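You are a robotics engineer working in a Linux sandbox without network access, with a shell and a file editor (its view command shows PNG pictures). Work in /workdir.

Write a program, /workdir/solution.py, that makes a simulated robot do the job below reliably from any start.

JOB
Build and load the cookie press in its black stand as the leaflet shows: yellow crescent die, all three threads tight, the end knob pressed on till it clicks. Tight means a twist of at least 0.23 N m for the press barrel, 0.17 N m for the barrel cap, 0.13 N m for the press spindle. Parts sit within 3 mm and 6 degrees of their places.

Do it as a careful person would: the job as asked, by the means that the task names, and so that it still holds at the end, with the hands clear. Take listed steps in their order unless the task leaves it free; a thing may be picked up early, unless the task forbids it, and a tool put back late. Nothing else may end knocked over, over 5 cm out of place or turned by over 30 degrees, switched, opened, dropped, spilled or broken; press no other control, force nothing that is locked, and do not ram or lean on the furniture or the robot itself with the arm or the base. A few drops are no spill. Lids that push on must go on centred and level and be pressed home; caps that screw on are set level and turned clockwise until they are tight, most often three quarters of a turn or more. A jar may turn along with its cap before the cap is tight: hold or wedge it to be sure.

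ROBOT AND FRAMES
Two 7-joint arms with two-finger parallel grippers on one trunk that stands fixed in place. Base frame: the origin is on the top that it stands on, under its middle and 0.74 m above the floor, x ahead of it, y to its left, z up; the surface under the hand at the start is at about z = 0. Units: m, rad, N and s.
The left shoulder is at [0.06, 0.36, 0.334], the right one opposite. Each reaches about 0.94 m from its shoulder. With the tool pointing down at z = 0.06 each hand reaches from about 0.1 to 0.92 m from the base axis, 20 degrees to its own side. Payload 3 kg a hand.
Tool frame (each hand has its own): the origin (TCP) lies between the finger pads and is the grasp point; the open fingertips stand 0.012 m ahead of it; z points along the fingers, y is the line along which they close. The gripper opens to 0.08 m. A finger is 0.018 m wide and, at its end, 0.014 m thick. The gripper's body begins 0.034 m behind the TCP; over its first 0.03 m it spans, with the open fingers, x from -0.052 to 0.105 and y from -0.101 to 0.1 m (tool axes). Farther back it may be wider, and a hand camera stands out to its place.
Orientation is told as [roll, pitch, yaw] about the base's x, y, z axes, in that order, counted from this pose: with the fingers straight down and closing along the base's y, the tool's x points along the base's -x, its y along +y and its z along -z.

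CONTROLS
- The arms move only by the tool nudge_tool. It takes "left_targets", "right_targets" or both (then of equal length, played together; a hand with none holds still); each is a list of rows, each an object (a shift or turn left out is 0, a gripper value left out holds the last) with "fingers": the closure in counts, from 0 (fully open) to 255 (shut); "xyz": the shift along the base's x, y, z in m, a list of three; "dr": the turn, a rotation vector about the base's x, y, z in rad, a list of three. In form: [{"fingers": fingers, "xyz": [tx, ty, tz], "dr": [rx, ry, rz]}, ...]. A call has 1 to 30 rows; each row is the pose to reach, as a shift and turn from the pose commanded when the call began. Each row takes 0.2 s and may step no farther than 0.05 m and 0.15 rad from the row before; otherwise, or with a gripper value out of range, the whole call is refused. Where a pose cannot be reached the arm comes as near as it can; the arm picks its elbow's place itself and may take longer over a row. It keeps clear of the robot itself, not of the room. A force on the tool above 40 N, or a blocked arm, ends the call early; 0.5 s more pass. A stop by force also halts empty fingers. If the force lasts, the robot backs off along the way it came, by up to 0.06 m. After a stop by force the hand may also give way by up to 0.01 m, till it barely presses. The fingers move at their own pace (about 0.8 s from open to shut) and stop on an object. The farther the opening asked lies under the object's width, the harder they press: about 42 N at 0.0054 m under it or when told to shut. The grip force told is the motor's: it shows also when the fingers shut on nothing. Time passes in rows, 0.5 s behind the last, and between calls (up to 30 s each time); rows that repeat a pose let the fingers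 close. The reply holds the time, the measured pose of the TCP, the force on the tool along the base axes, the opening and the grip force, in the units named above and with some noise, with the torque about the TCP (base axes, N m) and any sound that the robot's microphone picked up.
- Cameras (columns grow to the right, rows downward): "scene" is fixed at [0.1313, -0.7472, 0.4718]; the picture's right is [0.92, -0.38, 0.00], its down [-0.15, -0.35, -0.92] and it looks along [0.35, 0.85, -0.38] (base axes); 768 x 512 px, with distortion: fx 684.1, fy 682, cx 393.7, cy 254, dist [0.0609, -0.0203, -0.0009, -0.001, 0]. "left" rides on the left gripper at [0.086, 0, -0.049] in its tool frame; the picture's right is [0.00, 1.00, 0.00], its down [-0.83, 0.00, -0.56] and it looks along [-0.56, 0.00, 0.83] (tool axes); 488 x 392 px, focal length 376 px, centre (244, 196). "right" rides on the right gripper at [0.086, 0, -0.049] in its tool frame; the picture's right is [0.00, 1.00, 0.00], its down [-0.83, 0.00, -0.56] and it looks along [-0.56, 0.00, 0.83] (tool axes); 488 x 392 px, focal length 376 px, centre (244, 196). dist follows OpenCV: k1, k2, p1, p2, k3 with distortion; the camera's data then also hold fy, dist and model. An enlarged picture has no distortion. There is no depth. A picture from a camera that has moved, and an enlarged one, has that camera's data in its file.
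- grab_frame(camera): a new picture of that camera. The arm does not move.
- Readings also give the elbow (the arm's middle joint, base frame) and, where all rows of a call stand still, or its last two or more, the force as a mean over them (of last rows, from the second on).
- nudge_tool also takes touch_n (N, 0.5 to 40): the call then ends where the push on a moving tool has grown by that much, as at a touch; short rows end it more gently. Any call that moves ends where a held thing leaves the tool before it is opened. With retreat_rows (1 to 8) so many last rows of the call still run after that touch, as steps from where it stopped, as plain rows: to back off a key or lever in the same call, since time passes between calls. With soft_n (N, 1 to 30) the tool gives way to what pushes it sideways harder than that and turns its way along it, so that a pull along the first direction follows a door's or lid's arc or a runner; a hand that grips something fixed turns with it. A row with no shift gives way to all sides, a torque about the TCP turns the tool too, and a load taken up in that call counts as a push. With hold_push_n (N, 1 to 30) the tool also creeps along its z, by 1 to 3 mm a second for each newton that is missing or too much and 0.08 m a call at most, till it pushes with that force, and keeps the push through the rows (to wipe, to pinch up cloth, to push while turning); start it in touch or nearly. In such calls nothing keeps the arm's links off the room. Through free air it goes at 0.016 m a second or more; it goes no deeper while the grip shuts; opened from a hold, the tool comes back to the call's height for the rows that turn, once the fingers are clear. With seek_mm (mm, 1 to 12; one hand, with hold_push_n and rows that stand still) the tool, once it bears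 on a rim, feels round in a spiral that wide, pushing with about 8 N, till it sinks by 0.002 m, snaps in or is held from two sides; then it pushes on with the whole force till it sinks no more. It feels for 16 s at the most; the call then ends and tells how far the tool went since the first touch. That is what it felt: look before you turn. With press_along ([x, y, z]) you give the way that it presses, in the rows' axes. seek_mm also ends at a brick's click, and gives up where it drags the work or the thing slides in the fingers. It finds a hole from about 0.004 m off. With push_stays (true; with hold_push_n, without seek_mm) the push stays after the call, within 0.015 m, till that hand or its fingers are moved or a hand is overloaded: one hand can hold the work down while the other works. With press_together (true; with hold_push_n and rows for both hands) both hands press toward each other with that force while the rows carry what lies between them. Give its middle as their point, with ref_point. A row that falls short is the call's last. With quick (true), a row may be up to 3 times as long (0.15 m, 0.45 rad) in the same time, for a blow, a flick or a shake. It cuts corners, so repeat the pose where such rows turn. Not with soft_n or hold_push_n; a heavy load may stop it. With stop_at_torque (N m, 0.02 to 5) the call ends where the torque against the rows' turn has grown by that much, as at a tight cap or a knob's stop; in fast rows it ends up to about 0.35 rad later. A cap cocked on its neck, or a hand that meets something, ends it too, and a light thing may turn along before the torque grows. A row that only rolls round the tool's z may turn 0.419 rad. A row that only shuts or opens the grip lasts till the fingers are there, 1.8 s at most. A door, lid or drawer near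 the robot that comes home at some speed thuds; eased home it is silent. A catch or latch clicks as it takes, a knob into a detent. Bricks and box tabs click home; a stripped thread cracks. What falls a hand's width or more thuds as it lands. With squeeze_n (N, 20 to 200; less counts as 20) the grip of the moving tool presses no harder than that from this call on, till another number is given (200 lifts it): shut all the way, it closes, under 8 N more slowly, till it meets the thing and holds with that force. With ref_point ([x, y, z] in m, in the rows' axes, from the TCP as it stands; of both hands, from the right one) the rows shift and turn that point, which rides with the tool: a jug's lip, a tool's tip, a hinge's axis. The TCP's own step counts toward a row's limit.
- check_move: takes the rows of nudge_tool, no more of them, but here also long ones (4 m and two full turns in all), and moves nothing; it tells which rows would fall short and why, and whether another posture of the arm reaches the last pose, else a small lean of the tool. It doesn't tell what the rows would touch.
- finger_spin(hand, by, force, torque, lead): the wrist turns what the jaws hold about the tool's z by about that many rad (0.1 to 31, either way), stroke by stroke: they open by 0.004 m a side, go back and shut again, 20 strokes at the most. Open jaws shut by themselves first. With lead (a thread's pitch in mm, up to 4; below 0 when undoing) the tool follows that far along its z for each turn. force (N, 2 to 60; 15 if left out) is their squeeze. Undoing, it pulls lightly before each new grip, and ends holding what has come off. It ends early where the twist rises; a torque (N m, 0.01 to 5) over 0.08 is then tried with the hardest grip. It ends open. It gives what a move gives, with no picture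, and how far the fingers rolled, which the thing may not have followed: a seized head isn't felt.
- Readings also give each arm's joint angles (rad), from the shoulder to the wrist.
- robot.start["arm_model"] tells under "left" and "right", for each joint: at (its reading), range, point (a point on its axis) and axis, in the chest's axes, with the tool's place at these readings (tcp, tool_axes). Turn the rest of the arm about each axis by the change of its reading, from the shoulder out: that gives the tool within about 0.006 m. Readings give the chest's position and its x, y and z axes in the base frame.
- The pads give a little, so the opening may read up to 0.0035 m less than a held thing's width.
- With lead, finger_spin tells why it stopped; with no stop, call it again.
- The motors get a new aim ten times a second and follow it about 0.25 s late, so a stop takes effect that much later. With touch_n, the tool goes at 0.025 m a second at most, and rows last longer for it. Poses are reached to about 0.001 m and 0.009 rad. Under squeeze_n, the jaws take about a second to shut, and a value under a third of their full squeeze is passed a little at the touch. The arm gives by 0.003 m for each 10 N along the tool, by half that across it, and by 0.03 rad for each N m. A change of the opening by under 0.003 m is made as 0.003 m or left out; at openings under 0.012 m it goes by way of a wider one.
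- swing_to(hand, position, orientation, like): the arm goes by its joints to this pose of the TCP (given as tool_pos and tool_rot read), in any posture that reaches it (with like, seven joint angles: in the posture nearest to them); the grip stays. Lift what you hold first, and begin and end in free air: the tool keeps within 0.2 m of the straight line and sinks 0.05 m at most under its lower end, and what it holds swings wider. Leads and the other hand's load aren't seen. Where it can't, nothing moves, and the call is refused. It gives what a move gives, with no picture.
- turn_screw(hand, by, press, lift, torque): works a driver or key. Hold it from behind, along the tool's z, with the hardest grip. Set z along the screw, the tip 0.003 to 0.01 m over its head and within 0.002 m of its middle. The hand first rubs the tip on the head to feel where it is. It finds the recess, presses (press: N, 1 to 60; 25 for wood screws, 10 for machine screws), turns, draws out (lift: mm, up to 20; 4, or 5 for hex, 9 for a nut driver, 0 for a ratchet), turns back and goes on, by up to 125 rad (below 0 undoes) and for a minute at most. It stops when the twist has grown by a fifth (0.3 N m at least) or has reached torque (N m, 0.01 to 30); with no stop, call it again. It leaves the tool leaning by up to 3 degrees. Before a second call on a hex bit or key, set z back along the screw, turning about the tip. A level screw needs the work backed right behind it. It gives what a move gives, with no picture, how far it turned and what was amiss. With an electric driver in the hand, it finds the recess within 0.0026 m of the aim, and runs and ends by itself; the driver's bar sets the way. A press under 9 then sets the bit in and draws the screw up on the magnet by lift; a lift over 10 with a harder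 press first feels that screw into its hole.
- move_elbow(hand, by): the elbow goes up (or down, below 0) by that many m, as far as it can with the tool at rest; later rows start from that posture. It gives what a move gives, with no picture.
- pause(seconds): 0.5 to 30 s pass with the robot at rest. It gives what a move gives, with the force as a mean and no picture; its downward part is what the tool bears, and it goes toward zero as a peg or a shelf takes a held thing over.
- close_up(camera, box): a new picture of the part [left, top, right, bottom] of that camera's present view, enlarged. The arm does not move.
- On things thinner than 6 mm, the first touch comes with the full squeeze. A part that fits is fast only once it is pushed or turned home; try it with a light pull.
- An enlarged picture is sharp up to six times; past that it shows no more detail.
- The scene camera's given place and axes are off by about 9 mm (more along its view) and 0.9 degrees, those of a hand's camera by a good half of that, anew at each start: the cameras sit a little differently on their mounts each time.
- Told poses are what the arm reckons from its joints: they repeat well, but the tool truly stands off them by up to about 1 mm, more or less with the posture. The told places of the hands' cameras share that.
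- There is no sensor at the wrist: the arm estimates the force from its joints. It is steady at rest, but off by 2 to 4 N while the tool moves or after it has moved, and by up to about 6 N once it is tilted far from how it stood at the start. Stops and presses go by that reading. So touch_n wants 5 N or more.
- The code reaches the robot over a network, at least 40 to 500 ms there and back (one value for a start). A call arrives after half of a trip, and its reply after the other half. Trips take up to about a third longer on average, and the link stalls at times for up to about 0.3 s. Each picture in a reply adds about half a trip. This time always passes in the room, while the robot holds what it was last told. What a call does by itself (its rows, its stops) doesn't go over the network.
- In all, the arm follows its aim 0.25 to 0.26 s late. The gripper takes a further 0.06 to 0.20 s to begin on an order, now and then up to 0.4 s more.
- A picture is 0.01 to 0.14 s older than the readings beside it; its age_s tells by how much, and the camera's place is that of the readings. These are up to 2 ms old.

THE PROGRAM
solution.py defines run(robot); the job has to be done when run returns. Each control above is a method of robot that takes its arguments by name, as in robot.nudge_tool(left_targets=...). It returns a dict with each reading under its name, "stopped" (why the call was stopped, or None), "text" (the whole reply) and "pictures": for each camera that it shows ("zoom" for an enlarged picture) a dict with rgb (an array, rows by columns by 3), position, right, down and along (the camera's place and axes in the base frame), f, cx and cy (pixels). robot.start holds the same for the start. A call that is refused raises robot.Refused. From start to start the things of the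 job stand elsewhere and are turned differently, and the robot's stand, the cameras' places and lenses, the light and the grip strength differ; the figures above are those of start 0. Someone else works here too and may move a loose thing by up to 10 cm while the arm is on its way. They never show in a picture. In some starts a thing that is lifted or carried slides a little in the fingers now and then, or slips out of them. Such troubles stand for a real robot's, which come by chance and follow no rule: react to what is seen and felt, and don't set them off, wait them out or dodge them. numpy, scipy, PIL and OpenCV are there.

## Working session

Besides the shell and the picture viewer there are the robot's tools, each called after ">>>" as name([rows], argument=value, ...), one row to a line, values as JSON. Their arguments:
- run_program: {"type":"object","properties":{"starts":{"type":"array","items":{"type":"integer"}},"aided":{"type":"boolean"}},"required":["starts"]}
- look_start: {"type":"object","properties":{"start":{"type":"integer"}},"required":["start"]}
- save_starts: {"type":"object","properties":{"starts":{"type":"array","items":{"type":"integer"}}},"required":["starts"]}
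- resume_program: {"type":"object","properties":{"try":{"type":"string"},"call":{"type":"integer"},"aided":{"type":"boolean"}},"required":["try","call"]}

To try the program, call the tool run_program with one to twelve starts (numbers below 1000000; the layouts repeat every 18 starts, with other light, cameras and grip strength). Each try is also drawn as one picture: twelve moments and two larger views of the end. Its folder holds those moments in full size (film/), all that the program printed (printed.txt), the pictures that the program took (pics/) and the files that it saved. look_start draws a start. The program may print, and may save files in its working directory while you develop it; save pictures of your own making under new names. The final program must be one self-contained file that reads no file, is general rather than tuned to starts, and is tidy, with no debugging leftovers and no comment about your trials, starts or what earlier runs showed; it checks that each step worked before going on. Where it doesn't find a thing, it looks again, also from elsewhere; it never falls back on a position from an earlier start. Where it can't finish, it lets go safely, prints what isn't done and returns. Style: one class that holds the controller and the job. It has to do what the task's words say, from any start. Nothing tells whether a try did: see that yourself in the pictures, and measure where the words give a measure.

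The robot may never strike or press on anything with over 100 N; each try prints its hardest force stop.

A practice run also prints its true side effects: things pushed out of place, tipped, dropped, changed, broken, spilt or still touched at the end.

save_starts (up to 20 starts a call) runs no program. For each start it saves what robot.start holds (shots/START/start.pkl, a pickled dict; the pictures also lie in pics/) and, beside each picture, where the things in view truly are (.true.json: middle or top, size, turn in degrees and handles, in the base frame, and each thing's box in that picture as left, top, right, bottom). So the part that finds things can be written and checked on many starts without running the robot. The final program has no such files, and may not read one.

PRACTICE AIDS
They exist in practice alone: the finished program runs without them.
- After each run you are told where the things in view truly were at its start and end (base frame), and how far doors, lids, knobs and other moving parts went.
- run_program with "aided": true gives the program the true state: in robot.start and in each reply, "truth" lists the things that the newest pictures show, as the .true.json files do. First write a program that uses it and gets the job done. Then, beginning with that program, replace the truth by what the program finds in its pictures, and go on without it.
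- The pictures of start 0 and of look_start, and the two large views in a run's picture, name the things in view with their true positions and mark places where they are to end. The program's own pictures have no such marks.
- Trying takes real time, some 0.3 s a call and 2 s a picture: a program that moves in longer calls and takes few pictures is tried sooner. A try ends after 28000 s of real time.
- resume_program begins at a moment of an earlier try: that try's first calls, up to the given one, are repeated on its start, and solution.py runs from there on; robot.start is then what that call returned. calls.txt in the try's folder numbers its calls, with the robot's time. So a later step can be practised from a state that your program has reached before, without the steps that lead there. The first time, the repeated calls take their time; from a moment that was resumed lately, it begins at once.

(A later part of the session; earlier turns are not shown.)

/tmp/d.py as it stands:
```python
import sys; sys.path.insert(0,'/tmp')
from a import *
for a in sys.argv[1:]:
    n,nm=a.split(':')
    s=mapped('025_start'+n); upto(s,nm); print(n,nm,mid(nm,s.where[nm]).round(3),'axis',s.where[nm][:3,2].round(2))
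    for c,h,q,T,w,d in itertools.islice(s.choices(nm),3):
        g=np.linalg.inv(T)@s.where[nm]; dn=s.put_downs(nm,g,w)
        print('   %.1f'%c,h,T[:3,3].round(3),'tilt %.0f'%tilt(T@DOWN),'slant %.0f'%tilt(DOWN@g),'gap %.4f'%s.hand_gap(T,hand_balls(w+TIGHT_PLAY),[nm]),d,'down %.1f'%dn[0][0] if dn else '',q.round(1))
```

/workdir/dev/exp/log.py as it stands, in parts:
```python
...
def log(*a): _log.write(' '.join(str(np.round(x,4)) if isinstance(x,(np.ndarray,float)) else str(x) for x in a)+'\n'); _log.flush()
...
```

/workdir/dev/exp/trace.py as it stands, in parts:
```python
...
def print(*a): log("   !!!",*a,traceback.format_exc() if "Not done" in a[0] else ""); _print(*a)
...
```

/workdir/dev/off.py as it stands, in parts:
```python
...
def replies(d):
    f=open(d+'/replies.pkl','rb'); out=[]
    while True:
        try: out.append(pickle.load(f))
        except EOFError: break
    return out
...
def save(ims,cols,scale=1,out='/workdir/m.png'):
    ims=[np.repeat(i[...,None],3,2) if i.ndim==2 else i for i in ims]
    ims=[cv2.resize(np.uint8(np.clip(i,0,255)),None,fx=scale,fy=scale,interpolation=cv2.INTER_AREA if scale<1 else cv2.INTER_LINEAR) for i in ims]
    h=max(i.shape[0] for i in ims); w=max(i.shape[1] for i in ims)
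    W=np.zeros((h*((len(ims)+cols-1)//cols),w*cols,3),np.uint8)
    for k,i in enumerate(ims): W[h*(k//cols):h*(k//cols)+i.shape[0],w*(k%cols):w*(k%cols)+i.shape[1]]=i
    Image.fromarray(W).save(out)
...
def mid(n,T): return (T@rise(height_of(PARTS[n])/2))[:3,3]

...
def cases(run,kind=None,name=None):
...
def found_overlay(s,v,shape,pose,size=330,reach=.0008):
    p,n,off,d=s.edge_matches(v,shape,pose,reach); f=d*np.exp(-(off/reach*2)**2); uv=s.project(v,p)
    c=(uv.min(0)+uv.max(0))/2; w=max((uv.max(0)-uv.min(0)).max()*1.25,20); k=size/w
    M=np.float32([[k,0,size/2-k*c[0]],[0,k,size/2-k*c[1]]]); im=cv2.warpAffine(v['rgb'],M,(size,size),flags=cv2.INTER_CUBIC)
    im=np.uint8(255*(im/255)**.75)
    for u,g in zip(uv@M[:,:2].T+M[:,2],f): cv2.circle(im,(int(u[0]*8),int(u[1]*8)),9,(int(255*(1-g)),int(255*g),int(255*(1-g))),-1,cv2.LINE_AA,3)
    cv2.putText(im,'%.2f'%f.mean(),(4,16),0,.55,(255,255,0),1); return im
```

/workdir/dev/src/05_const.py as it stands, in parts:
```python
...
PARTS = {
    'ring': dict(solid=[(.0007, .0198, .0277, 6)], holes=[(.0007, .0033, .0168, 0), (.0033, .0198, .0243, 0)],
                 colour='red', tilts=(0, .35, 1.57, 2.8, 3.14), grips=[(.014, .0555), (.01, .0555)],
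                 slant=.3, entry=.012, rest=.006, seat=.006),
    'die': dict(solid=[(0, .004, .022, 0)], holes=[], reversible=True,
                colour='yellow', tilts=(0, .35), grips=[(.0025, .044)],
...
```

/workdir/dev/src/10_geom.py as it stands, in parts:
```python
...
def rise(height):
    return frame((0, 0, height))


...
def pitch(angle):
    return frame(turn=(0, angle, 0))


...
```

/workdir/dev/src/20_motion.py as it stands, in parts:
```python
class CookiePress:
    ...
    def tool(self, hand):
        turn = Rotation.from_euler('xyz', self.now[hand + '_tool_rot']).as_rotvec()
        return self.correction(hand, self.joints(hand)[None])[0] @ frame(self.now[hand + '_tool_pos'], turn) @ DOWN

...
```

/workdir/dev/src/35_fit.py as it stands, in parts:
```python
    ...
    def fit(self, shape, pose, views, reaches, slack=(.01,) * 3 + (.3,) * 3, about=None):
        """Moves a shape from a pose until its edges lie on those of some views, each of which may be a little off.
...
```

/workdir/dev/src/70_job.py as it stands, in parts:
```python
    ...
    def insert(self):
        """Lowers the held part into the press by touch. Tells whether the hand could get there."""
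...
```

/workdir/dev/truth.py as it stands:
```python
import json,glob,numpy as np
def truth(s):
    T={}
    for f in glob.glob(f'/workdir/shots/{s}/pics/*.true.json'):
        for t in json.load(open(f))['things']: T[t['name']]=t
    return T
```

```bash
cd /workdir; cat dev/exp/trace.py dev/exp/cases.py; cat dev/griphyp.py; sed -n 80,200p dev/off.py
```

```text
import traceback
_N={'ring':'nose ring','die':'crescent die','barrel':'press barrel','dough':'dough log','piston':'press piston','cap':'barrel cap','spindle':'press spindle','handle':'cross handle','knob':'end knob'}
def _p(T): return '[%.4f %.4f %.4f t%.1f y%.1f]'%(*T[:3,3],np.degrees(min(tilt_of(T),tilt_of(T@DOWN))),np.degrees(yaw_of(T)))
def _tr(s,n):
    t=s.robot.TR.get(_N[n]); return 'true %s t%s y%s'%(t['centre'],t.get('tilt'),t.get('yaw')) if t else ''
def _w(s,n): return '%s mid %s t%.1f y%.1f %s'%(n,middle_of(n,s.where[n]).round(4),np.degrees(tilt_of(s.where[n])),np.degrees(yaw_of(s.where[n])),_tr(s,n)) if n in s.where else n+' unknown '+_tr(s,n)
def _g(g): return '[%.1f %.1f %.1f | %.1f %.1f %.1f]'%(*(g[:3,3]*1e3),*np.degrees(g[:2,2]),np.degrees(yaw_of(g@DOWN)))
def _hook(name,after):
    f=getattr(CookiePress,name)
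    def g(s,*a,**k):
        t=time.process_time(); r=f(s,*a,**k); m=after(s,r,*a,**k)
        if m: log('%4d %4.0f'%(len(s.robot.R)-1,s.now['clock']),name,m,'(%.0fs)'%(time.process_time()-t) if time.process_time()-t>3 else '')
        return r
    setattr(CookiePress,name,g)
_hook('calibrate',lambda s,r,*a:(_p(s.stand) if s.stand is not None else 'None')+str([(s.offsets[h]*1e3).round(1).tolist() for h in SIDE]))
_hook('map_table',lambda s,r,v,*a:'%d views; missing %s; leaflets %s'%(len(v),[n for n in PARTS if n not in s.where],[_p(f) for f in s.leaflets]))
_hook('study',lambda s,r,n:_w(s,n)+' share %.2f'%s._sh)
_hook('approach',lambda s,r,n:'%s tool %s grip %s direct %s'%(r[0],_p(r[1]),_g(np.linalg.inv(r[1])@s.where[n]),r[3]) if r else 'none')
_hook('shove',lambda s,r,n:'done')
_hook('roll',lambda s,r,n:'done '+_tr(s,n))
_hook('in_the_way',lambda s,r,n:r)
_hook('fasten',lambda s,r,n:'done')
_hook('feel_in',lambda s,r,h,e,c:_p(s.tool(h)))
_hook('pick',lambda s,r,*a:'open %.4f force %.1f grip %s'%(s.now[s.held[0]+'_opening'],s.now[s.held[0]+'_grip_force'],_g(s.held[2])))
_hook('check_grip',lambda s,r:_g(s.held[2])+' mid %s '%middle_of(s.held[1],s.tool(s.held[0])@s.held[2]).round(4)+_tr(s,s.held[1])+' share %.2f'%s._sh)
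_hook('glide',lambda s,r,h,goal,step=0,**k:'%s goal %s at %s %s F%s'%(h,_p(goal),_p(s.tool(h)),('touch' if 'as was asked' in r else r[20:90]) if r else '',s.now[h+'_wrist_force']) if r or k.get('touch_n',7)!=7 else '')
_hook('press',lambda s,r,h,f,**k:'%s at %s %s'%(k,_p(s.tool(h)),_txt(r)))
_hook('put_down',lambda s,r:'done')
_hook('travel',lambda s,r,h,q:'' if r else 'no way '+h)
_hook('call',lambda s,r,c,**k:_p(s.tool(k['hand']))+' '+_txt(r) if c=='finger_spin' else _txt(r) if 'heard' in r['text'] else '')
def _txt(r): return ' / '.join(l for l in r['text'].split('\n') if not any(l.strip().startswith(w) for w in ('left','right','clock','chest')))[:420]
_fit=CookiePress.fit
def _fit2(s,shape,pose,views,reaches,*a):
    r=_fit(s,shape,pose,views,reaches,*a); s._all=getattr(s,'_all',[])+[r[1].mean()]
    if a and len(reaches)==4 and (np.abs((r[0]-pose)[:3,3]).max()>.0012 or r[1].mean()<.45): log('          last look: shift',((r[0]-pose)[:3,3]*1e3).round(1),'share %.2f'%r[1].mean())
    return r
CookiePress.fit=_fit2
def _sh(s): v=max(getattr(s,'_all',[]) or [0]); s._all=[]; return v
CookiePress._sh=property(_sh)
_pic=CookiePress.picture
def _pic2(s,*a): s._all=[]; return _pic(s,*a)
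CookiePress.picture=_pic2
_print=print
def print(*a): log("   !!!",*a,traceback.format_exc() if "Not done" in a[0] else ""); _print(*a)
def run(robot):
    try: CookiePress(Rec(robot)).run()
    except Exception: log(traceback.format_exc()); raise

import copy
_cases=open('cases.pkl','wb'); _count=[0]
_pic3=CookiePress.picture
def _pic4(s,*a):
    v=_pic3(s,*a); v['index']=_count[0]; _count[0]+=1; s._last=v; return v
CookiePress.picture=_pic4
def _case(s,kind,name,views,**k):
    pickle.dump(dict(k,kind=kind,name=name,call=len(s.robot.R)-1,truth=s.robot.TR.get(_N[name]),views=[{a:v[a] for a in('hand','told','lens','index')} for v in views],
        state={a:getattr(s,a) for a in('mount','offsets','stand','where','done','held','width','fixtures','leaflets','white')}),_cases); _cases.flush()
_bf=CookiePress.best_fit
def _bf2(s,name,poses,views,*a):
    _case(s,'study',name,views); return _bf(s,name,poses,views,*a)
CookiePress.best_fit=_bf2
_fit3=CookiePress.fit
def _fit4(s,shape,pose,views,reaches,*a):
    import sys
    who=sys._getframe(1).f_code.co_name
    if who in('pick','last_look') and getattr(s,'_seen',None) is not views[0]:
        s._seen=views[0]; _case(s,'last',[n for n in PARTS if PARTS[n] is shape][0],views)
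    return _fit3(s,shape,pose,views,reaches,*a)
CookiePress.fit=_fit4
_cg=CookiePress.check_grip
def _cg2(s,*a):
    h=s.held; r=_cg(s,*a); _case(s,'grip',h[1],[s._last],before=h); return r
CookiePress.check_grip=_cg2
import sys; sys.path.insert(0,'/workdir/dev')
from off import *
ims=[]
names=sys.argv[1].split(',')
for run in sys.argv[2:]:
    for c in cases(run,'grip'):
        n=c['name']
        if n not in names and names!=['all']: continue
        s=c['s']; v=c['views'][0]; s.now=v['now']; hand,_,grip=c['before']; shape=PARTS[n]; tool=s.tool(hand); out=[]; s.sort_colours(v)
        for slide,tip in itertools.product((0,.006,.012),(0,-.1,.1)):
            pose,found=s.fit(shape,rise(-slide)@tool@pitch(tip)@grip,[v],(.004,.003,.002,.0012,.0008),(.001,.001,.001,.01,.04,.01),tool)
            m=s.outline(v,[(shape['solid'],pose)],0)&v['clear']; col=v['colours'][m,min(COLOURS.index(shape['colour']),4)].mean()
            out.append((found.mean(),len(found),col,pose))
        k=1+np.argmax([o[0] for o in out[1:]])
        e=(mid(n,tool@grip)-c['truth']['centre'])*1000 if c['truth'] else np.zeros(3)
        if names!=['all'] or out[k][0]-out[0][0]>.02 or abs(e).max()>2.5: print(run,c['call'],n,'err',e.round(1),'| base %.2f n%d c%.2f | best other #%d %.2f n%d c%.2f'%(*out[0][:3],k,*out[k][:3]))
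        if names!=['all']: ims+=[found_overlay(s,v,shape,out[j][3],220) for j in (0,k)]
if ims: save(ims,6)
    """pose from truth centre/tilt by trying azimuths"""
    sh=PARTS[n]; best=[]
    for az in (np.arange(0,6.28,.4) if 2<t['tilt']<178 else [0]):
        for y in ([np.radians(t['yaw'])]):
            T=frame(t['centre'],np.radians(t['tilt'])*np.array([np.cos(az),np.sin(az),0]))@spin(y)@rise(-height_of(sh)/2)
            best.append(s.fit(sh,T,V,(.004,.003,.002,.0012,.0008,.0006)))
    return max(best,key=lambda b:b[1])
def tilt(T): return np.degrees(np.arccos(np.clip(T[2,2],-1,1)))
def mid(n,T): return (T@rise(height_of(PARTS[n])/2))[:3,3]

def cached(n):
    """calibrated controller of a recorded survey, with leaflets"""
    f='/tmp/cal_%s.pkl'%n
    if not os.path.exists(f):
        s=calibrated(sorted(glob.glob('/workdir/runs/01[67]_start%s'%n))[-1]); s.leaflets=s.find_leaflets(s.S)
        pickle.dump({k:v for k,v in s.__dict__.items() if k in('mount','stand','leaflets','S','V','truth','now')}|{'start':s.robot.start},open(f,'wb'))
    d=pickle.load(open(f,'rb')); r=Fake(); r.start=d.pop('start'); s=CookiePress(r); s.__dict__.update(d); return s
ALL=[0,1,3,5,7,10,11,15,16]
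def cases(run,kind=None,name=None):
    d='/workdir/runs/'+run; files=sorted(f for f in glob.glob(d+'/pics/*.png') if '/000_' not in f); f=open(d+'/cases.pkl','rb')
    R=replies(d); start=now=R[0][2]; nows=[]
    for n,k,r in R:
        if isinstance(r,str): continue
        if n in('grab_frame','close_up'): nows.append(now)
        elif 'left_tool_pos' in r: now=r
    while True:
        try: c=pickle.load(f)
        except EOFError: return
        if kind and c['kind']!=kind or name and c['name']!=name: continue
        r=Fake(); r.start=start; s=CookiePress(r); s.__dict__.update(c['state']); V=[]
        for v in c['views']:
            T=v['told']; shot=dict(position=T[:3,3],right=T[:3,0],down=T[:3,1],along=T[:3,2],f=v['lens'][0,0],cx=v['lens'][0,2]+.5,cy=v['lens'][1,2]+.5,rgb=np.array(Image.open(files[v['index']]).convert('RGB')))
            h=v['hand']; r.grab_frame=lambda camera:{'pictures':{h:shot}}
            s.now=nows[v['index']]
            V.append(dict(s.picture(h),tool=s.tool(h),opening=s.now[h+'_opening'],now=s.now))
        c.update(views=V,s=s,run=run); yield c
def views_between(run,a,b,s=None):
    """views (survey and zoom) of a run's calls a..b"""
    d='/workdir/runs/'+run; R=replies(d); r=Fake(); r.start=R[0][2]; t=CookiePress(r); out=[]
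    if s: t.mount,t.offsets=s.mount,s.offsets
    files=iter(sorted(f for f in glob.glob(d+'/pics/*.png') if '/000_' not in f))
    for i,(n,k,rep) in enumerate(R[1:b+1],1):
        if isinstance(rep,str): continue
        if n in('grab_frame','close_up'):
            f=next(files); c=k['camera']; key=c if n=='grab_frame' else 'zoom'
            if i<a: continue
            shot=dict(rep['pictures'][key],rgb=np.array(Image.open(f).convert('RGB')))
            r.grab_frame=lambda camera:{'pictures':{c:shot}}
            v=t.picture(c); v.update(call=i,zoom=n=='close_up'); out.append(v)
        elif 'left_tool_pos' in rep: t.now=rep
    return out
def state_at(run,call):
    """controller in the state of the case recorded at a call, with the map of the last survey before it"""
    c=[c for c in cases(run) if c['call']==call][0]; s=c['s']; R=replies('/workdir/runs/'+run)
    last=max(i for i in range(call) if R[i][0]=='grab_frame'); first=last
    while any(R[i][0]=='grab_frame' for i in range(max(first-6,0),first)): first-=1
    s.wall=max(f[0,3] for f in s.leaflets)+.19
    s.S=[v for v in views_between(run,first,last,s) if not v['zoom']]; where=dict(s.where)
    s.map_table(s.S); s.found=s.where; s.where=where
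    s.now=[r[2] for r in R[:call+1] if not isinstance(r[2],str) and 'left_tool_pos' in r[2]][-1]
    return s,c
def ortho(s,V,centre,half,z=.008,cell=.0005):
    n=int(2*half/cell); corner=np.r_[np.array(centre[:2])-half,z]; tot=0
    for v in V: tot=tot+s.from_above(v,np.float32(np.dstack([v['rgb'],v['clear']])*v['clear'][...,None]),corner,cell,(n,n))
    im=tot[...,:3]/(tot[...,3:]+1e-3); g=np.stack(np.mgrid[:n,:n],-1)*cell+corner[:2]
    return np.ascontiguousarray(im*1.3),g
class Mock:
    """kinematic stand-in: moves perfectly, takes no pictures"""
    Refused=Refused
    def __init__(m,s): m.s=s; m.start=s.robot.start; m.log=[]; s.robot=m; s.picture=lambda h,*a:{'hand':h,'tool':s.tool(h)}
    def _set(m,h,q):
        T=m.s.reckoned(h,np.array([q]))[0]
        return dict(m.s.now,**{h+'_joint angles':list(q),h+'_tool_pos':list(T[:3,3]),h+'_tool_rot':list(Rotation.from_matrix((T@DOWN)[:3,:3]).as_euler('xyz')),'stopped':None})
    def swing_to(m,hand,position,orientation,like): m.log.append((hand,position)); return m._set(hand,like)
    def nudge_tool(m,**k):
        h='left' if 'left_targets' in k else 'right'; r=k[h+'_targets'][-1]; T=m.s.tool(h); G=frame(T[:3,3]+r.get('xyz',0))@frame(turn=r.get('dr',(0,0,0)))@frame(-T[:3,3])@T
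        now=m._set(h,m.s.inverse(h,G[None],m.s.joints(h)[None],ease=0)[0][0])
        if 'fingers' in r: now[h+'_opening']=.08*(1-r['fingers']/255)
        return now
    def pause(m,**k): return m.s.now
def pose_of(n,t,az=0):
    return frame(t['centre'],np.radians(t['tilt'])*np.array([np.cos(az),np.sin(az),0]))@rise(-height_of(PARTS[n])/2)
def show_approach(s,n):
    t0=time.time(); s.pic=s.picture; m=Mock(s); o=s.grasps(n); r=s.approach(n)
    if not r: print(n,'options',len(o),'none','%.0fs'%(time.time()-t0)); return
    g=np.linalg.inv(r[1])@s.where[n]; c=[x[0] for x in o if np.allclose(x[1],r[1]) and bool(x[3])==r[3]][0]
    print(n,'options',len(o),'best %.1f chosen %.1f'%(o[0][0],c),r[0],'tool',r[1][:3,3],'tilt %.0f slant %.0f'%(tilt(r[1]@DOWN),tilt(DOWN@g)),'direct',r[3],'gap %.4f'%s.hand_gap(r[1],hand_balls(r[2]+PLAY),[n]),'%.0fs'%(time.time()-t0),flush=True); return r
import time
def bare_state(run,call):
    """controller at a call, without pictures or clutter"""
    d='/workdir/runs/'+run; R=replies(d); f=open(d+'/cases.pkl','rb'); st=None
    while True:
        try: c=pickle.load(f)
        except EOFError: break
        if c['call']<=call: st=c['state']
    r=Fake(); r.start=R[0][2]; s=CookiePress(r); s.__dict__.update(st); s.clutter=np.full((*GRID,len(TOPS)),.4,np.float32)
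    s.wall=max(f[0,3] for f in s.leaflets)+.19
    s.now=[r[2] for r in R[:call+1] if not isinstance(r[2],str) and 'left_tool_pos' in r[2]][-1]; return s
def found_overlay(s,v,shape,pose,size=330,reach=.0008):
    p,n,off,d=s.edge_matches(v,shape,pose,reach); f=d*np.exp(-(off/reach*2)**2); uv=s.project(v,p)
    c=(uv.min(0)+uv.max(0))/2; w=max((uv.max(0)-uv.min(0)).max()*1.25,20); k=size/w
    M=np.float32([[k,0,size/2-k*c[0]],[0,k,size/2-k*c[1]]]); im=cv2.warpAffine(v['rgb'],M,(size,size),flags=cv2.INTER_CUBIC)
    im=np.uint8(255*(im/255)**.75)
    for u,g in zip(uv@M[:,:2].T+M[:,2],f): cv2.circle(im,(int(u[0]*8),int(u[1]*8)),9,(int(255*(1-g)),int(255*g),int(255*(1-g))),-1,cv2.LINE_AA,3)
    cv2.putText(im,'%.2f'%f.mean(),(4,16),0,.55,(255,255,0),1); return im
```

```bash
cd /workdir; cat > dev/gripshare.py <<'E'
import re,glob,sys,numpy as np,collections
S=collections.defaultdict(list)
for f in sorted(sum([glob.glob(f'/workdir/runs/{p}_*/log.txt') for p in sys.argv[1:]],[])):
    n=None; prev=''
    for l in open(f):
        m=re.search(r' study (\w+)',l)
        if m: n=m[1]
        if ' pick ' in l: prev=l
        if ' check_grip ' in l:
            m=re.search(r'mid \[([^\]]*)\] true \[([^\]]*)\] t(\S+) .*share (\S+)',l)
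            if m:
                e=(np.array(m[1].split(),float)-np.array(m[2].split(','),float))*1e3
                S[n].append((float(m[4]),abs(e).max(),f.split('/')[3],l.split()[0],e.round(1),m[3],re.search(r'open \S+',prev)[0]))
for n,v in S.items():
    good=np.array([x[0] for x in v if x[1]<=2.5])
    print(n,len(good),'good shares',np.percentile(good,[0,5,25,50,100]).round(2))
    for x in v:
        if x[1]>2.5 and not (x[2]=='037_start118' and int(x[3])>200): print('    ',x[0],*x[2:])
E
python dev/gripshare.py 030 031 032 033 034 036 037; grep -h "left the tool" runs/03[3467]*/log.txt | grep glide | cut -c1-150 | head -40
```

```text
ring 44 good shares [0.51 0.55 0.69 0.72 0.77]
die 39 good shares [0.67 0.69 0.79 0.87 0.98]
barrel 104 good shares [0.24 0.31 0.41 0.43 0.63]
     0.41 031_start41 186 [0.  0.1 3.7] 99 open 0.0517
     0.47 036_start113 172 [0.  0.8 6.5] 101 open 0.0518
     0.49 037_start113 170 [-0.1  1.   4.8] 98 open 0.0518
     0.25 037_start118 200 [-3.8 -3.3 18.1] 6 open 0.0439
     0.49 037_start131 169 [0.1 2.6 8.3] 105 open 0.0518
dough 44 good shares [0.42 0.48 0.59 0.63 0.91]
     0.84 030_start29 475 [ 3.6 -0.5  1. ] 170 open 0.0313
     0.66 034_start43 228 [ 9.4 -5.7 -5.5] 149 open 0.0315
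     0.57 036_start115 208 [ 7.8 -3.7 -8.8] 158 open 0.0319
piston 39 good shares [0.46 0.55 0.66 0.69 0.86]
cap 40 good shares [0.6  0.66 0.71 0.74 0.84]
spindle 36 good shares [0.64 0.66 0.74 0.78 0.89]
     0.66 031_start41 558 [-3.9  0.8 -5.5] 1 open 0.0221
     0.66 031_start41 570 [-3.   5.4 -4.3] 102 open 0.0221
     0.39 037_start128 631 [ 0.3  8.6 26.6] 10 open 0.0072
handle 44 good shares [0.35 0.54 0.61 0.66 0.81]
knob 32 good shares [0.33 0.4  0.55 0.6  0.98]
     0.32 030_start29 775 [ 3.1  0.5 -9.2] 2 open 0.0187
     0.55 031_start38 596 [ -0.9   0.3 -13.5] 0 open 0.0190
     0.43 034_start42 503 [  0.    0.7 -12.2] 0 open 0.0189
  88  198 glide right goal [0.3710 0.0818 0.0898 t0.2 y-60.3] at [0.3715 0.0813 0.0893 t0.2 y-60.4] ght hand): the held thing left the tool; the comma
 197  501 glide right goal [0.2773 0.4236 0.0986 t15.4 y-169.6] at [0.2778 0.4232 0.0749 t15.3 y-169.6] ght hand): the held thing left the tool; the c
 453 1079 glide left goal [0.2704 -0.0743 0.0853 t0.2 y-75.5] at [0.2698 -0.0741 0.0673 t0.3 y-75.6] ft hand): the held thing left the tool; the comma
 248  566 glide right goal [0.4239 0.3262 0.0894 t36.0 y38.3] at [0.4242 0.3259 0.0670 t36.3 y38.7] ght hand): the held thing left the tool; the comma
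 306  713 glide right goal [0.4319 0.2908 0.0896 t36.3 y34.0] at [0.4325 0.2912 0.0615 t36.3 y34.0] ght hand): the held thing left the tool; the comma
 382  900 glide right goal [0.1963 0.0835 0.1403 t0.6 y21.8] at [0.1962 0.0831 0.1405 t0.5 y21.8] ght hand): the held thing left the tool; the command
 623 1582 glide left goal [0.3774 -0.2191 0.1530 t0.1 y47.4] at [0.3779 -0.2190 0.1332 t0.1 y47.4] ft hand): the held thing left the tool; the command
```

```bash
cd /workdir; cat > /tmp/a.py <<'E'
import sys; sys.path.insert(0,'/workdir/dev')
from off import *
ims=[]
for run,call in (('037_start118',200),('037_start128',631),('037_start118',326)):
    for c in cases(run,'grip'):
        if c['call']!=call: continue
        n=c['name']; s=c['s']; v=c['views'][0]; s.now=v['now']; hand,_,grip=c['before']; shape=PARTS[n]; tool=s.tool(hand); out=[]
        for slide,tip in itertools.product((0,.006,.012,.018,.024),(0,-.1,.1,-.2,.2)):
            pose,found=s.fit(shape,rise(-slide)@tool@pitch(tip)@grip,[v],(.004,.003,.002,.0012,.0008),(.001,.001,.001,.01,.04,.01),tool)
            out.append((found.mean(),slide,tip,pose))
        print(run,np.array([o[0] for o in out]).reshape(5,5).round(2))
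        k=np.argmax([o[0] for o in out]); print(out[k][:3],(mid(n,out[k][3])-c['truth']['centre'])*1000)
        ims+=[cv2.resize(v['rgb'],(400,330))]+[found_overlay(s,v,shape,out[j][3],330) for j in (0,k)]
        break
save(ims,3)
E
python /tmp/a.py; python - <<'E'
import sys; sys.path.insert(0,'/workdir/dev')
from off import *
R=replies('/workdir/runs/037_start118')
for i in range(184,201):
    n,k,r=R[i]
    print(i,n,r.get('left_opening'),r.get('left_grip_force'),r.get('left_tool_pos'),r.get('left_wrist_force'),(r.get('stopped') or '')[:60])
E
```

```text
037_start118 [[0.25 0.19 0.2  0.21 0.19]
 [0.22 0.2  0.19 0.2  0.16]
 [0.24 0.21 0.17 0.23 0.15]
 [0.21 0.24 0.16 0.25 0.12]
 [0.2  0.22 0.16 0.26 0.16]]
(np.float64(0.2601832780994539), 0.024, -0.2) [ 0.7563 -8.6253 -5.4332]
037_start128 [[0.23 0.23 0.32 0.18 0.33]
 [0.19 0.23 0.22 0.21 0.29]
 [0.39 0.27 0.25 0.28 0.22]
 [0.28 0.21 0.22 0.21 0.19]
 [0.32 0.38 0.33 0.37 0.28]]
(np.float64(0.3870580664509724), 0.012, 0) [ 0.0908  9.7616 14.3393]
037_start118 [[0.4  0.3  0.26 0.3  0.25]
 [0.31 0.28 0.26 0.24 0.29]
 [0.36 0.28 0.32 0.28 0.28]
 [0.28 0.3  0.27 0.28 0.31]
 [0.29 0.3  0.28 0.26 0.28]]
(np.float64(0.40249949730787055), 0, 0) [0.6497 0.8484 0.1783]
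184 nudge_tool 0.06 0.1 [0.1685, -0.1005, 0.0887] [0.7, -0.3, 4.0] 
185 nudge_tool 0.0445 27.9 [0.1683, -0.1003, 0.0883] [1.0, -1.0, 1.9] 
186 pause 0.0445 28.0 [0.1684, -0.1003, 0.0883] [1.1, -0.9, 1.7] 
187 nudge_tool 0.0439 26.1 [0.1684, -0.101, 0.1485] [-0.9, -0.8, 2.4] 
188 pause 0.0439 26.4 [0.1687, -0.1009, 0.1485] [-0.8, -0.7, 2.5] 
189 swing_to 0.0439 26.1 [0.2391, -0.1003, 0.3088] [2.8, -0.9, 2.4] 
190 swing_to 0.0439 25.8 [0.2178, 0.0196, 0.1258] [1.3, 1.3, 0.9] 
191 swing_to 0.0439 25.7 [0.231, 0.0308, 0.2252] [-0.5, -1.0, 0.9] 
192 swing_to 0.0439 26.5 [0.2307, 0.0315, 0.1353] [-0.6, -0.5, 2.0] 
193 nudge_tool 0.0441 26.4 [0.2294, 0.0286, 0.1244] [-3.4, -0.4, 23.7] 
194 nudge_tool 0.0444 27.3 [0.229, 0.0274, 0.1224] [-7.9, -7.3, 38.7] 
195 nudge_tool 0.0444 27.6 [0.2286, 0.0271, 0.1223] [0.5, -0.7, 7.8] stopped in row 1 (left hand): the force on the tool passed i
196 pause 0.0444 27.3 [0.2286, 0.0271, 0.1223] [0.3, -0.5, 7.9] 
197 nudge_tool 0.0444 26.8 [0.2283, 0.0277, 0.1824] [1.9, -1.9, 0.8] 
198 swing_to 0.0444 27.4 [0.164, -0.1072, 0.1268] [1.7, 1.0, 2.5] 
199 pause 0.0444 27.4 [0.1641, -0.1069, 0.1267] [1.6, 0.7, 2.5] 
200 close_up None None None None 
```

View /workdir/m.png

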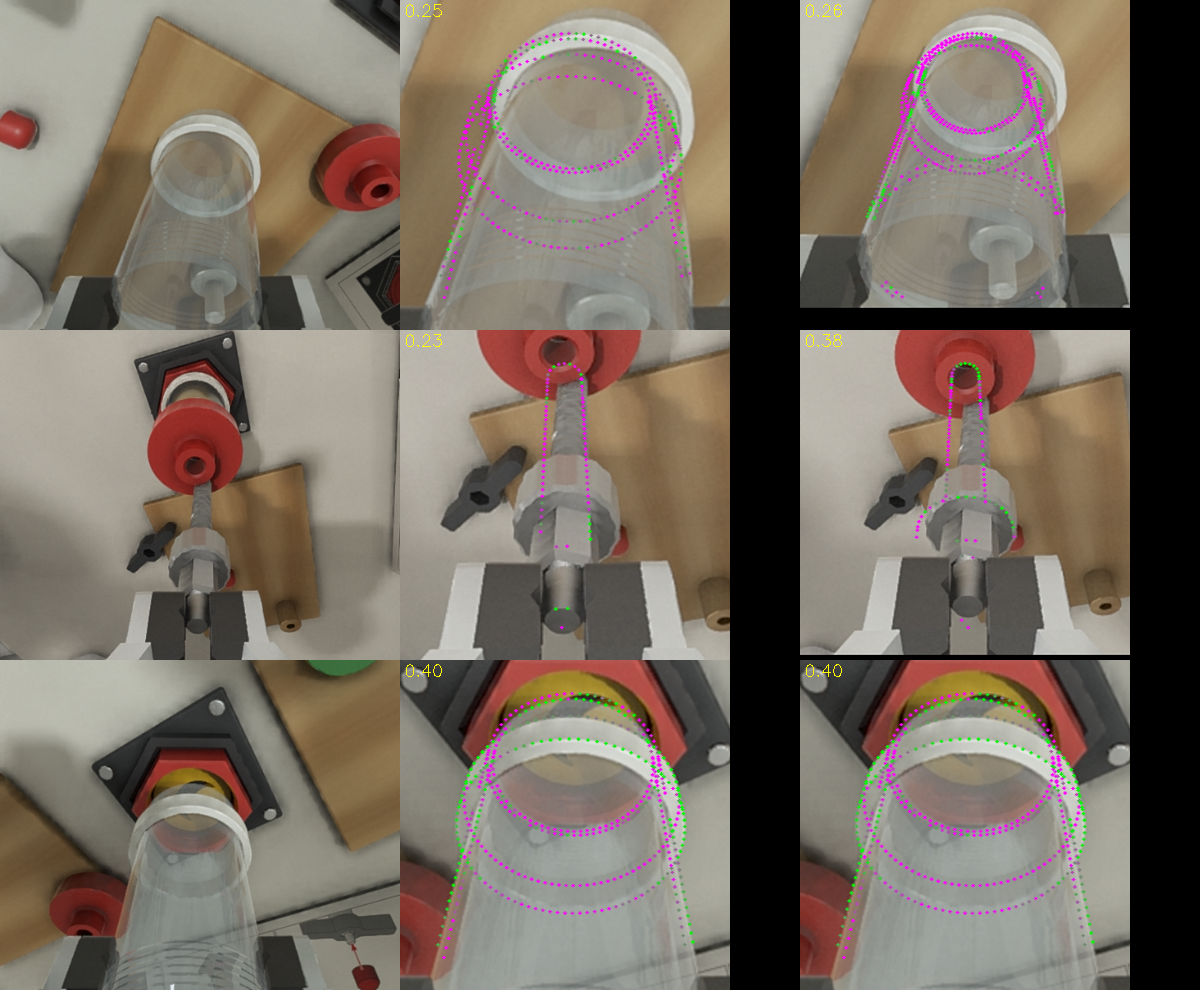

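```bash
cd /workdir; grep -B6 -A4 "no way aside" runs/037_start126/log.txt | cut -c1-220; echo; grep -B4 -A8 "fell short" runs/037_start118/log.txt | cut -c1-220; echo;  grep -B4 -A3 "missed" runs/037_start120/log.txt | cut -c1-220; cat dev/ed.py; awk 'length>120' dev/src/*.py
```

```text
 201  462 travel no way left 
 207  473 check_grip [-58.9 0.0 17.9 | 56.4 0.0 87.3] mid [0.196 0.068 0.09 ] true [0.196, 0.068, 0.089] t10 y-33.0 share 0.31 
 210  478 glide left goal [0.1960 0.0634 0.0595 t69.8 y90.0] at [0.1961 0.0632 0.0663 t69.5 y89.5] touch F[-0.5, 3.8, 1.9] 
 212  482 put_down done (4s)
REFUSED swing_to it found no way there; nothing moved
 214  484 travel no way left 
   !!! Trying again: the left arm finds no way aside 
 225  511 study barrel unknown true [0.196, 0.06, 0.048] t0 y-34.0 share 0.28 (16s)
 252  558 map_table 12 views; missing []; leaflets ['[0.4740 0.0340 0.0000 t0.0 y9.0]', '[0.5360 0.7700 0.0000 t0.0 y0.0]'] (33s)
 261  611 study barrel mid [0.196  0.0596 0.0471] t0.0 y-0.2 true [0.196, 0.06, 0.048] t0 y-34.0 share 0.37 (32s)
 264  646 approach right tool [0.1960 0.0596 0.0801 t0.0 y-120.2] grip [0.0 0.0 80.0 | 0.0 0.0 60.0] direct True (5s)

 696 1788 glide left goal [0.2305 0.0306 0.2047 t0.4 y118.9] at [0.2305 0.0301 0.2127 t0.7 y118.9] touch F[0.4, -0.9, 3.5] 
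 703 1805 study handle mid [0.2303 0.0303 0.1987] t0.3 y118.7 true [0.23, 0.03, 0.198] t0 y119.0 share 0.58 (19s)
 718 1854 study knob mid [ 0.0733 -0.1603  0.01  ] t83.2 y90.0 true [0.073, -0.161, 0.01] t88 y88.0 share 0.76 (6s)
 721 1874 approach left tool [0.0813 -0.1618 0.0180 t35.8 y-165.9] grip [8.4 0.0 16.6 | -43.9 0.0 -63.6] direct True (6s)
   !!! Trying again: the left hand did not get to its place: it fell short 
 743 1918 study knob mid [ 0.0735 -0.1603  0.0097] t86.4 y92.8 true [0.073, -0.161, 0.01] t88 y88.0 share 0.81 (8s)
 747 1937 study handle mid [0.2305 0.0301 0.199 ] t0.5 y118.7 true [0.23, 0.03, 0.198] t0 y119.0 share 0.55 (19s)
 748 1973 approach left tool [0.0805 -0.1600 0.0184 t26.4 y-177.2] grip [9.5 0.0 15.0 | -49.6 -0.0 -90.1] direct True (7s)
 758 1985 pick open 0.0187 force 28.6 grip [9.2 0.0 15.0 | -49.7 -0.0 -90.1] 
   !!! Trying again: the left arm was stopped on its way: stopped (left hand): the held thing left the tool; the commanded pose is now the measured one 
 790 2030 map_table 12 views; missing []; leaflets ['[0.3560 0.0300 0.0000 t0.0 y-5.0]', '[0.4340 0.7200 0.0000 t0.0 y0.0]'] (15s)
 796 2056 study knob mid [ 0.1624 -0.1257  0.0178] t87.1 y-50.4 true [0.162, -0.126, 0.018] t88 y134.0 share 0.75 (5s)
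 804 2077 study handle mid [0.2304 0.0305 0.1979] t0.7 y118.8 true [0.23, 0.03, 0.198] t0 y119.0 share 0.58 (19s)

 194  462 study barrel mid [0.2894 0.2116 0.0546] t165.1 y-96.4 true [0.296, 0.205, 0.056] t0 y-89.0 share 0.29 (19s)
 196  494 approach right tool [0.2968 0.2089 0.0849 t29.5 y67.1] grip [-11.0 0.0 -12.1 | 28.6 -0.0 -28.2] direct False (4s)
          last look: shift [-0.3 -0.5  0.1] share 0.36
          last look: shift [ 0.1  0.2 -0.1] share 0.34
   !!! Trying again: the fingers missed the barrel 
 213  517 study barrel unknown true [0.281, 0.214, 0.056] t0 y-94.0 share 0.28 (16s)
 239  561 map_table 12 views; missing []; leaflets ['[0.4280 0.1360 0.0000 t0.0 y7.0]', '[0.4880 0.7200 0.0000 t0.0 y0.0]'] (32s)
 247  607 study barrel mid [0.2815 0.2143 0.0545] t0.0 y-0.2 true [0.281, 0.214, 0.056] t0 y-94.0 share 0.43 (17s)
def sub(f,a,b,n=1):
    p='/workdir/dev/src/'+f if '/' not in f else f; s=open(p).read(); assert s.count(a)>=1,(f,a); assert n==0 or s.count(a)==n,(f,a,s.count(a)); open(p,'w').write(s.replace(a,b))
def method(f,name,text):
    """replaces (or with text='' removes) a method"""
    import re
    p='/workdir/dev/src/'+f; s=open(p).read(); m=re.search(r'^    def %s\(.*?(?=^    def |^    # |^def |\Z)'%name,s,re.S|re.M); assert m,name
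    tail='' if m.end()==len(s) else '\n\n' if s[m.end():].startswith('def ') else '\n'
    open(p,'w').write(s[:m.start()]+(text.strip('\n')+'\n'+tail if text else '')+s[m.end():])
        edges = [np.int8(np.clip(now - np.float32(.8) * old, -100, 100)) for now, old in zip(chart[:4], self.background)]
```

```bash
cd /workdir; cat dev/src/40_map.py dev/src/50_look.py
```

```text
    # The map of the table

    def outline(self, view, bodies, margin):
        """The pixels of a view that some bodies cover, with a margin in pixels."""
        mask = np.zeros(view['clear'].shape, np.uint8)
        for prisms, pose in bodies:
            for prism in prisms:
                pixels = np.clip(self.project(view, placed(pose, corners_of([prism]))), -9999, 9999)
                cv2.fillConvexPoly(mask, cv2.convexHull(np.int32(np.round(pixels))), 1)
        return ndimage.distance_transform_edt(1 - mask) <= margin if mask.any() else mask > 0

    def layers(self, views, images, heights):
        """Lays an image of each view on the map at each height, and averages the views that see a cell."""
        images = [np.float32(np.dstack([image, view['clear']])) * view['clear'][..., None]
                  for view, image in zip(views, images)]
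        for height in heights:
            total = np.zeros(GRID + images[0].shape[2:], np.float32)
            for view, image in zip(views, images):
                total += self.from_above(view, image, GRID_CORNER + (0, 0, height), CELL, GRID)
            yield total[..., :-1] / (total[..., -1:] + .5)

    def find_leaflets(self, views):
        """The poses of the leaflets' feet, from the five lines that run up each of them."""
        def shifted(image, shift):
            return cv2.warpAffine(image, np.c_[np.eye(2), -shift[::-1] / CELL], GRID[::-1])

        lines = []
        for view in views:
            grey = cv2.GaussianBlur(np.log(np.float32(view['rgb']).mean(2) + 25), (0, 0), .7)
            lines.append(np.minimum(cv2.morphologyEx(grey, cv2.MORPH_BLACKHAT, np.ones((1, 7))) / .08, 1) - .25)
        heights, yaws, feet = np.arange(.015, .235, .012), np.radians(np.arange(-20, 21)), []
        stack, scores = list(self.layers(views, lines, heights)), np.empty((len(yaws), *GRID), np.float32)
        for turn, yaw in enumerate(yaws):
            back, across = spin(yaw)[:2, :2].T
            slope = sum(shifted(layer, back * height * np.tan(LEAFLET_LEAN)) for layer, height in zip(stack, heights))
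            scores[turn] = sum(shifted(slope, across * .101 * line) for line in range(-2, 3)) / 5 / len(heights)
        scores[:, :int((self.stand[0, 3] - GRID_CORNER[0]) / CELL)] = 0
        while scores.max() > .035:
            turn, x, y = np.unravel_index(scores.argmax(), scores.shape)
            feet.append(frame(GRID_CORNER + (x * CELL, y * CELL, 0), (0, 0, yaws[turn])))
            scores[:, :, max(y - 200, 0):y + 200] = 0
        return feet

    def find_boards(self, views):
        """The cells of the map that the wooden boards take up, also under the things on them."""
        wood = next(self.layers(views, [view['wood'] for view in views], [BOARD]))[..., 0]
        wood, boards = np.uint8(ndimage.binary_opening(wood > .4, iterations=3)), np.zeros(GRID, np.uint8)
        for outline in cv2.findContours(wood, cv2.RETR_EXTERNAL, cv2.CHAIN_APPROX_SIMPLE)[0]:
            cv2.fillConvexPoly(boards, np.int32(np.round(cv2.boxPoints(cv2.minAreaRect(outline)))), 1)
        return boards > 0

    def features(self, view):
        """An image of a view's edges (two numbers for their direction on the map), its colours and its things."""
        contrast = cv2.GaussianBlur(np.nan_to_num(view['contrast']), (0, 0), 1.1)
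        right, down = view['camera'][0, :2] + 1j * view['camera'][1, :2]
        slopes = cv2.Sobel(contrast, -1, 1, 0) * right + cv2.Sobel(contrast, -1, 0, 1) * down
        squares = (slopes / (contrast[..., :1] + 40) / 8) ** 2
        edges = squares.sum(2) / (np.abs(squares).sum(2) + .012 ** 2)
        return np.dstack([edges.real, edges.imag, view['colours'], view['things']])

    def chart(self, views, boards):
        """The map's layers at each level: edges that face four ways, the colours, and things of any kind."""
        heights = np.arange(0, .136, LEVEL)
        chart = np.empty((len(COLOURS) + 5, len(heights), *GRID), np.int8)
        for level, layer in enumerate(self.layers(views, map(self.features, views), heights)):
            glass = np.where(boards, layer[..., -3], layer[..., -2])  # pale over wood, cool over the table
            edges, colours, things = layer[..., :2], layer[..., 2:-1], layer[..., -1]
            chart[:, level] = np.moveaxis(np.int8(100 * np.dstack([edges, -edges, colours, glass, things])), 2, 0)
        return chart

    def match_map(self, name, chart, corner, size):
        """For each way in which a part may rest, its pose over a corner cell and its scores from there on."""
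        for pose, sets in templates(name):
            for lift in (0, 3):
                shares = []
                for entries in sets:
                    total = np.zeros(size, np.int16)
                    for layer, level, x, y in (entries + (0, lift, *corner)).tolist():
                        total += chart[layer][level, x:x + size[0], y:y + size[1]]
                    shares.append(total / np.float32(100 * len(entries)))
                edges, inner, outer = shares
                scores = np.maximum(edges, 0) * (inner - 1.5 * outer)
                yield frame(GRID_CORNER + (*(CELL * np.array(corner)), LEVEL * lift)) @ pose, scores

    def guesses(self, name, chart, wrong):
        """Poses of a part that fit the map well, with their scores: a few unlike ones at each of the best places."""
        border = 40
        best = functools.reduce(np.maximum, (scores for _, scores in self.match_map(
            name, chart, (border, border), np.array(GRID) - 2 * border)))
        places = GRID_CORNER[:2] + CELL * (np.moveaxis(np.indices(best.shape), 0, 2) + border)
        for place in wrong:
            best[np.linalg.norm(places - place[:2], axis=2) < .018] = 0
        found, enough = [], .5 * best.max()
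        for _ in range(8):
            x, y = ndimage.maximum_position(best)
            if best[x, y] <= enough:
                break
            best[np.linalg.norm(places - places[x, y], axis=2) < .018] = 0
            near = [(scores.max(), frame((*np.multiply(ndimage.maximum_position(scores), CELL), 0)) @ pose)
                    for pose, scores in self.match_map(name, chart, (x + border - 5, y + border - 5), (11, 11))]
            unlike = []
            for score, pose in sorted(near, key=lambda guess: -guess[0]):
                if score > enough and all(pose[:3, 2] @ other[:3, 2] < .8 for _, other in unlike):
                    unlike.append((score, pose))
            found += unlike[:6]
        return found

    def locate(self, name, views, chart, wrong=()):
        """The likeliest pose of a loose part in the views of a survey, leaving out some wrong places; or None."""
        best, enough = None, .005
        for score, guess in self.guesses(name, chart, [*wrong, *itertools.starmap(middle_of, self.where.items())]):
            seeing = [view for view in views
                      if (np.abs(self.project(view, middle_of(name, guess)) - VIEW / 2) < VIEW / 2).all()]
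            if seeing:
                pose, found = self.fit(PARTS[name], guess, seeing, (.005, .004, .003, .002, .0015))
                taken = any(distance(PARTS[other]['solid'], there, middle_of(name, pose)) < .002
                            for other, there in self.where.items())
                score *= found.mean() - .2
                if score > enough and -.006 < underside_of(name, pose) < .03 and not taken:
                    best, enough = pose, score
        return best

    def map_clutter(self, views, boards):
        """Maps the boards and whatever stands where all views show something else than ground, and the free spots."""
        parts = [(PARTS[name]['solid'], pose) for name, pose in self.where.items()] + [(STAND, self.stand)]
        things = [np.dstack([view['things'] & ~self.outline(view, parts, 3),
                             ndimage.binary_opening(~view['things'], iterations=2)]) for view in views]
        ground = [np.dstack([view['wood'], ~view['wood'] & ~view['things']]) for view in views]
        wood, table = np.moveaxis(next(self.layers(views, ground, [BOARD])), 2, 0)
        filled, solid = [], np.zeros(GRID, bool)
        for top, layer in zip(TOPS, self.layers(views, things, TOPS - .004)):
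            denied = (layer[..., 1] > .05) & (top > .045)  # higher up, it takes but one view of bare ground behind
            seen = ndimage.binary_opening((layer[..., 0] > .62) & ~denied)
            solid = seen if top < .025 else seen & ndimage.binary_dilation(solid)
            filled.append(solid)
        filled[0] = filled[0] | boards
        filled = np.uint8(np.logical_or.accumulate(filled[::-1])[::-1])
        self.clutter = CELL * np.dstack([np.minimum(cv2.distanceTransform(1 - level, cv2.DIST_L2, 5), 200)
                                         - cv2.distanceTransform(level, cv2.DIST_L2, 5) for level in filled])
        self.spots = []
        for height, share in ((BOARD, wood), (0, table)):
            level = cv2.distanceTransform(np.uint8(share > .62), cv2.DIST_L2, 5) > .04 / CELL
            self.spots += [GRID_CORNER + (*(cell * 8 * CELL), height) for cell in np.argwhere(level[::8, ::8])]

    def note_background(self, chart):
        """Keeps the edges and things of a map, but for those round the parts."""
        cells = GRID_CORNER[:2] + CELL * np.moveaxis(np.indices(GRID), 0, 2)
        self.background = chart[[0, 1, 2, 3, -1]]
        for name, pose in self.where.items():
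            middle, corners = middle_of(name, pose)[:2], placed(pose, corners_of(PARTS[name]['solid']))[:, :2]
            radius = np.linalg.norm(corners - middle, axis=1).max() + .004
            self.background[..., np.linalg.norm(cells - middle, axis=2) < radius] = 0

    def changes(self, chart):
        """The map's layers, with the edges and things of the background toned down."""
        edges = [np.int8(np.clip(now - np.float32(.8) * old, -100, 100)) for now, old in zip(chart[:4], self.background)]
        return [*edges, *chart[4:-1], np.maximum(chart[-1] - self.background[-1], 0)]

    def map_table(self, views, lost=None, wrong=(), moved=False):
        """Finds the loose parts, the larger ones first, and then maps the rest. Those not seen keep their places.

        A lost part isn't sought at the places known to be wrong; if it has moved, chiefly where something has changed.
        """
        printed = [([(.018, .31, (.001, .21), 4)], foot @ pitch(LEAFLET_LEAN)) for foot in self.leaflets]
        press = [(PARTS[name]['solid'], self.where[name]) for name in self.done]
        for view in views:
            view['clear'] &= ~self.outline(view, printed, 0) & ~self.outline(view, press, 2)
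            self.sort_colours(view)
        boards = self.find_boards(views)
        chart = self.chart(views, boards)
        before, self.where = self.where, {name: self.where[name] for name in self.done}
        for name in ('ring', 'cap', 'die', 'dough', 'handle', 'piston', 'barrel', 'spindle', 'knob'):
            if name == lost:
                pose = self.locate(name, views, self.changes(chart) if moved else chart, wrong)
            else:
                pose = None if name in self.done else self.locate(name, views, chart)
            if pose is not None:
                self.where[name] = pose
        if self.background is None:
            self.note_background(chart)
        self.where = before | self.where
        self.map_clutter(views, boards)

    # Looking for things

    def survey(self):
        """Pictures of the whole table from above; each survey takes them from other places."""
        shift = np.array([(0, 0, 0), (-.02, .04, .02), (0, -.04, .02)][self.surveys % 3])
        self.surveys += 1
        return [self.picture(hand) for hand, places in SURVEY.items() for *place, lean in places
                if self.reach([view_pose(place + shift, 0, lean, 0)], hands=[hand])]

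    def look_round(self, target, size, count, lean, ranges, hands=tuple(SIDE), without=()):
        """Enlarged pictures of a place, each from another side: at about that lean, and the first range if possible."""
        aways, leans, yaws = np.reshape(np.meshgrid(ranges, lean * np.array([.3, .9, 1.45]),
                                                    np.arange(12) * np.pi / 6), (3, -1))
        goals = np.array([view_pose(target, *view) for view in zip(aways, leans, yaws)])
        sights = (placed(goals, LENS[None])[:, 0] - target) / aways[:, None]
        cost = 3 * np.abs(leans - lean) + 5 * (aways != ranges[0])
        if self.surveys > 1:  # after each new survey, another side is favoured
            cost += 1.5 * np.cos(yaws - 2 * self.surveys)
        if self.clutter is not None:
            room = self.gap(target + sights[:, None] * np.arange(.035, .24, .005)[:, None], without).min(1)
            cost += np.clip(1000 * (.012 - room), 0, 16)
        views = []
        for _ in range(count):
            choice = self.reach(goals, cost, hands)
            if choice:
                views.append(self.picture(choice[0], target, size))
                cost = cost + 10 * np.maximum(1 - np.linalg.norm(sights - sights[choice[1]], axis=1) / lean / 1.6, 0)
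        return views

    def calibrate(self, views):
        """Finds the stand in a survey, and looks at it from all round to learn how the joints and cameras sit."""
        stand = self.find_stand(views)
        for hand, (count, ranges) in itertools.product(SIDE, ((3, (.39, .34)), (4, (.26, .3)))):
            views = views + self.look_round(stand, .14, count, .3, ranges, [hand])
        self.stand = self.fit_arms(views, stand)

    def set_up(self):
        """Finds the stand, calibrates the cameras and maps the table."""
        for hand in SIDE:
            tool = self.tool(hand)
            self.glide(hand, rise(max(.4 - tool[2, 3], 0)) @ tool, step=.04)
        for _ in range(3):
            views = self.survey()
            self.calibrate(views)
            if self.stand is not None:
                break
        else:
            raise RuntimeError('the stand was not found')
        self.fixtures.append((STAND, self.stand))
        self.balance(views)
        self.leaflets = self.find_leaflets(views)
        self.fixtures += [(LEAFLET, foot @ pitch(LEAFLET_LEAN) @ frame((.086, 0, 0))) for foot in self.leaflets]
        self.wall = max((foot[0, 3] + .19 for foot in self.leaflets), default=self.wall)
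        self.map_table(views)
        while len(self.where) < len(PARTS) and self.surveys < 3:
            self.map_table(self.survey())
        spindle = self.where.get('spindle')
        if spindle is not None and tilt_of(spindle) < .2:
            self.fixtures.append((HOLDER, frame((*spindle[:2, 3], BOARD))))

    def on_press(self, name, pose=None):
        middle = middle_of(name, self.where[name] if pose is None else pose)
        return np.hypot(*(middle - self.stand[:3, 3])[:2]) < .03

    def likely_poses(self, name):
        """Poses that a part may have in the place where it is thought to be."""
        shape, pose = PARTS[name], self.where[name]
        place, rests = middle_of(name, pose)[:2], [rest for rest, _ in templates(name)]
        rests = rests[::1 + (len(rests) > 60)]
        poses = [pose, reversed_pose(name, pose)]
        poses += [frame((*place, max(underside_of(name, pose), BOARD / 2))) @ rest for rest in rests]
        if self.on_press(name):
            poses += [frame((*place, height)) @ rest for rest in rests if tilt_of(rest) < .1
                      for height in np.linspace(shape['seat'], shape['entry'], 4)]
        return poses

    def study(self, name):
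        """Looks closely where a part is thought to be and notes its pose. Tells whether it is there."""
        size = 2 * np.abs(corners_of(PARTS[name]['solid']) - (0, 0, height_of(PARTS[name]) / 2)).max() + .05
        middle, on_press = middle_of(name, self.where[name]), self.on_press(name)
        views = self.look_round(middle, size, 2 if on_press else 3, .55, (.24, .36),
                                without=[name, *self.done] if on_press else [name])
        for _ in range(2):  # where it isn't quite in its place, the first fit may mistake how it lies
            pose = self.best_fit(name, self.likely_poses(name), views) if len(views) > 1 else None
            expected = middle_of(name, self.where.pop(name))
            if pose is None:
                return False
            self.where[name] = pose
            if np.linalg.norm((middle_of(name, pose) - expected)[:2]) < .002:
                break
        if tilt_of(pose) < .08 and not self.on_press(name):  # it stands on level ground
            self.where[name] = frame(middle_of(name, pose)) @ spin(yaw_of(pose)) @ rise(-height_of(PARTS[name]) / 2)
        return True

    def find(self, name):
        """Makes sure where a part is: where it was last, else anywhere on the table, else on the press."""
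        for moved in (True, False, True, False):
            if name in self.where and self.study(name):
                return True
            views, wrong = self.survey(), []
            while len(wrong) < 3:
                self.map_table(views, name, wrong, moved)
                if name not in self.where:
                    break
                wrong.append(middle_of(name, self.where[name]))
                if self.study(name):
                    return True
            self.where[name] = self.seats(name)[0]
        return False
```

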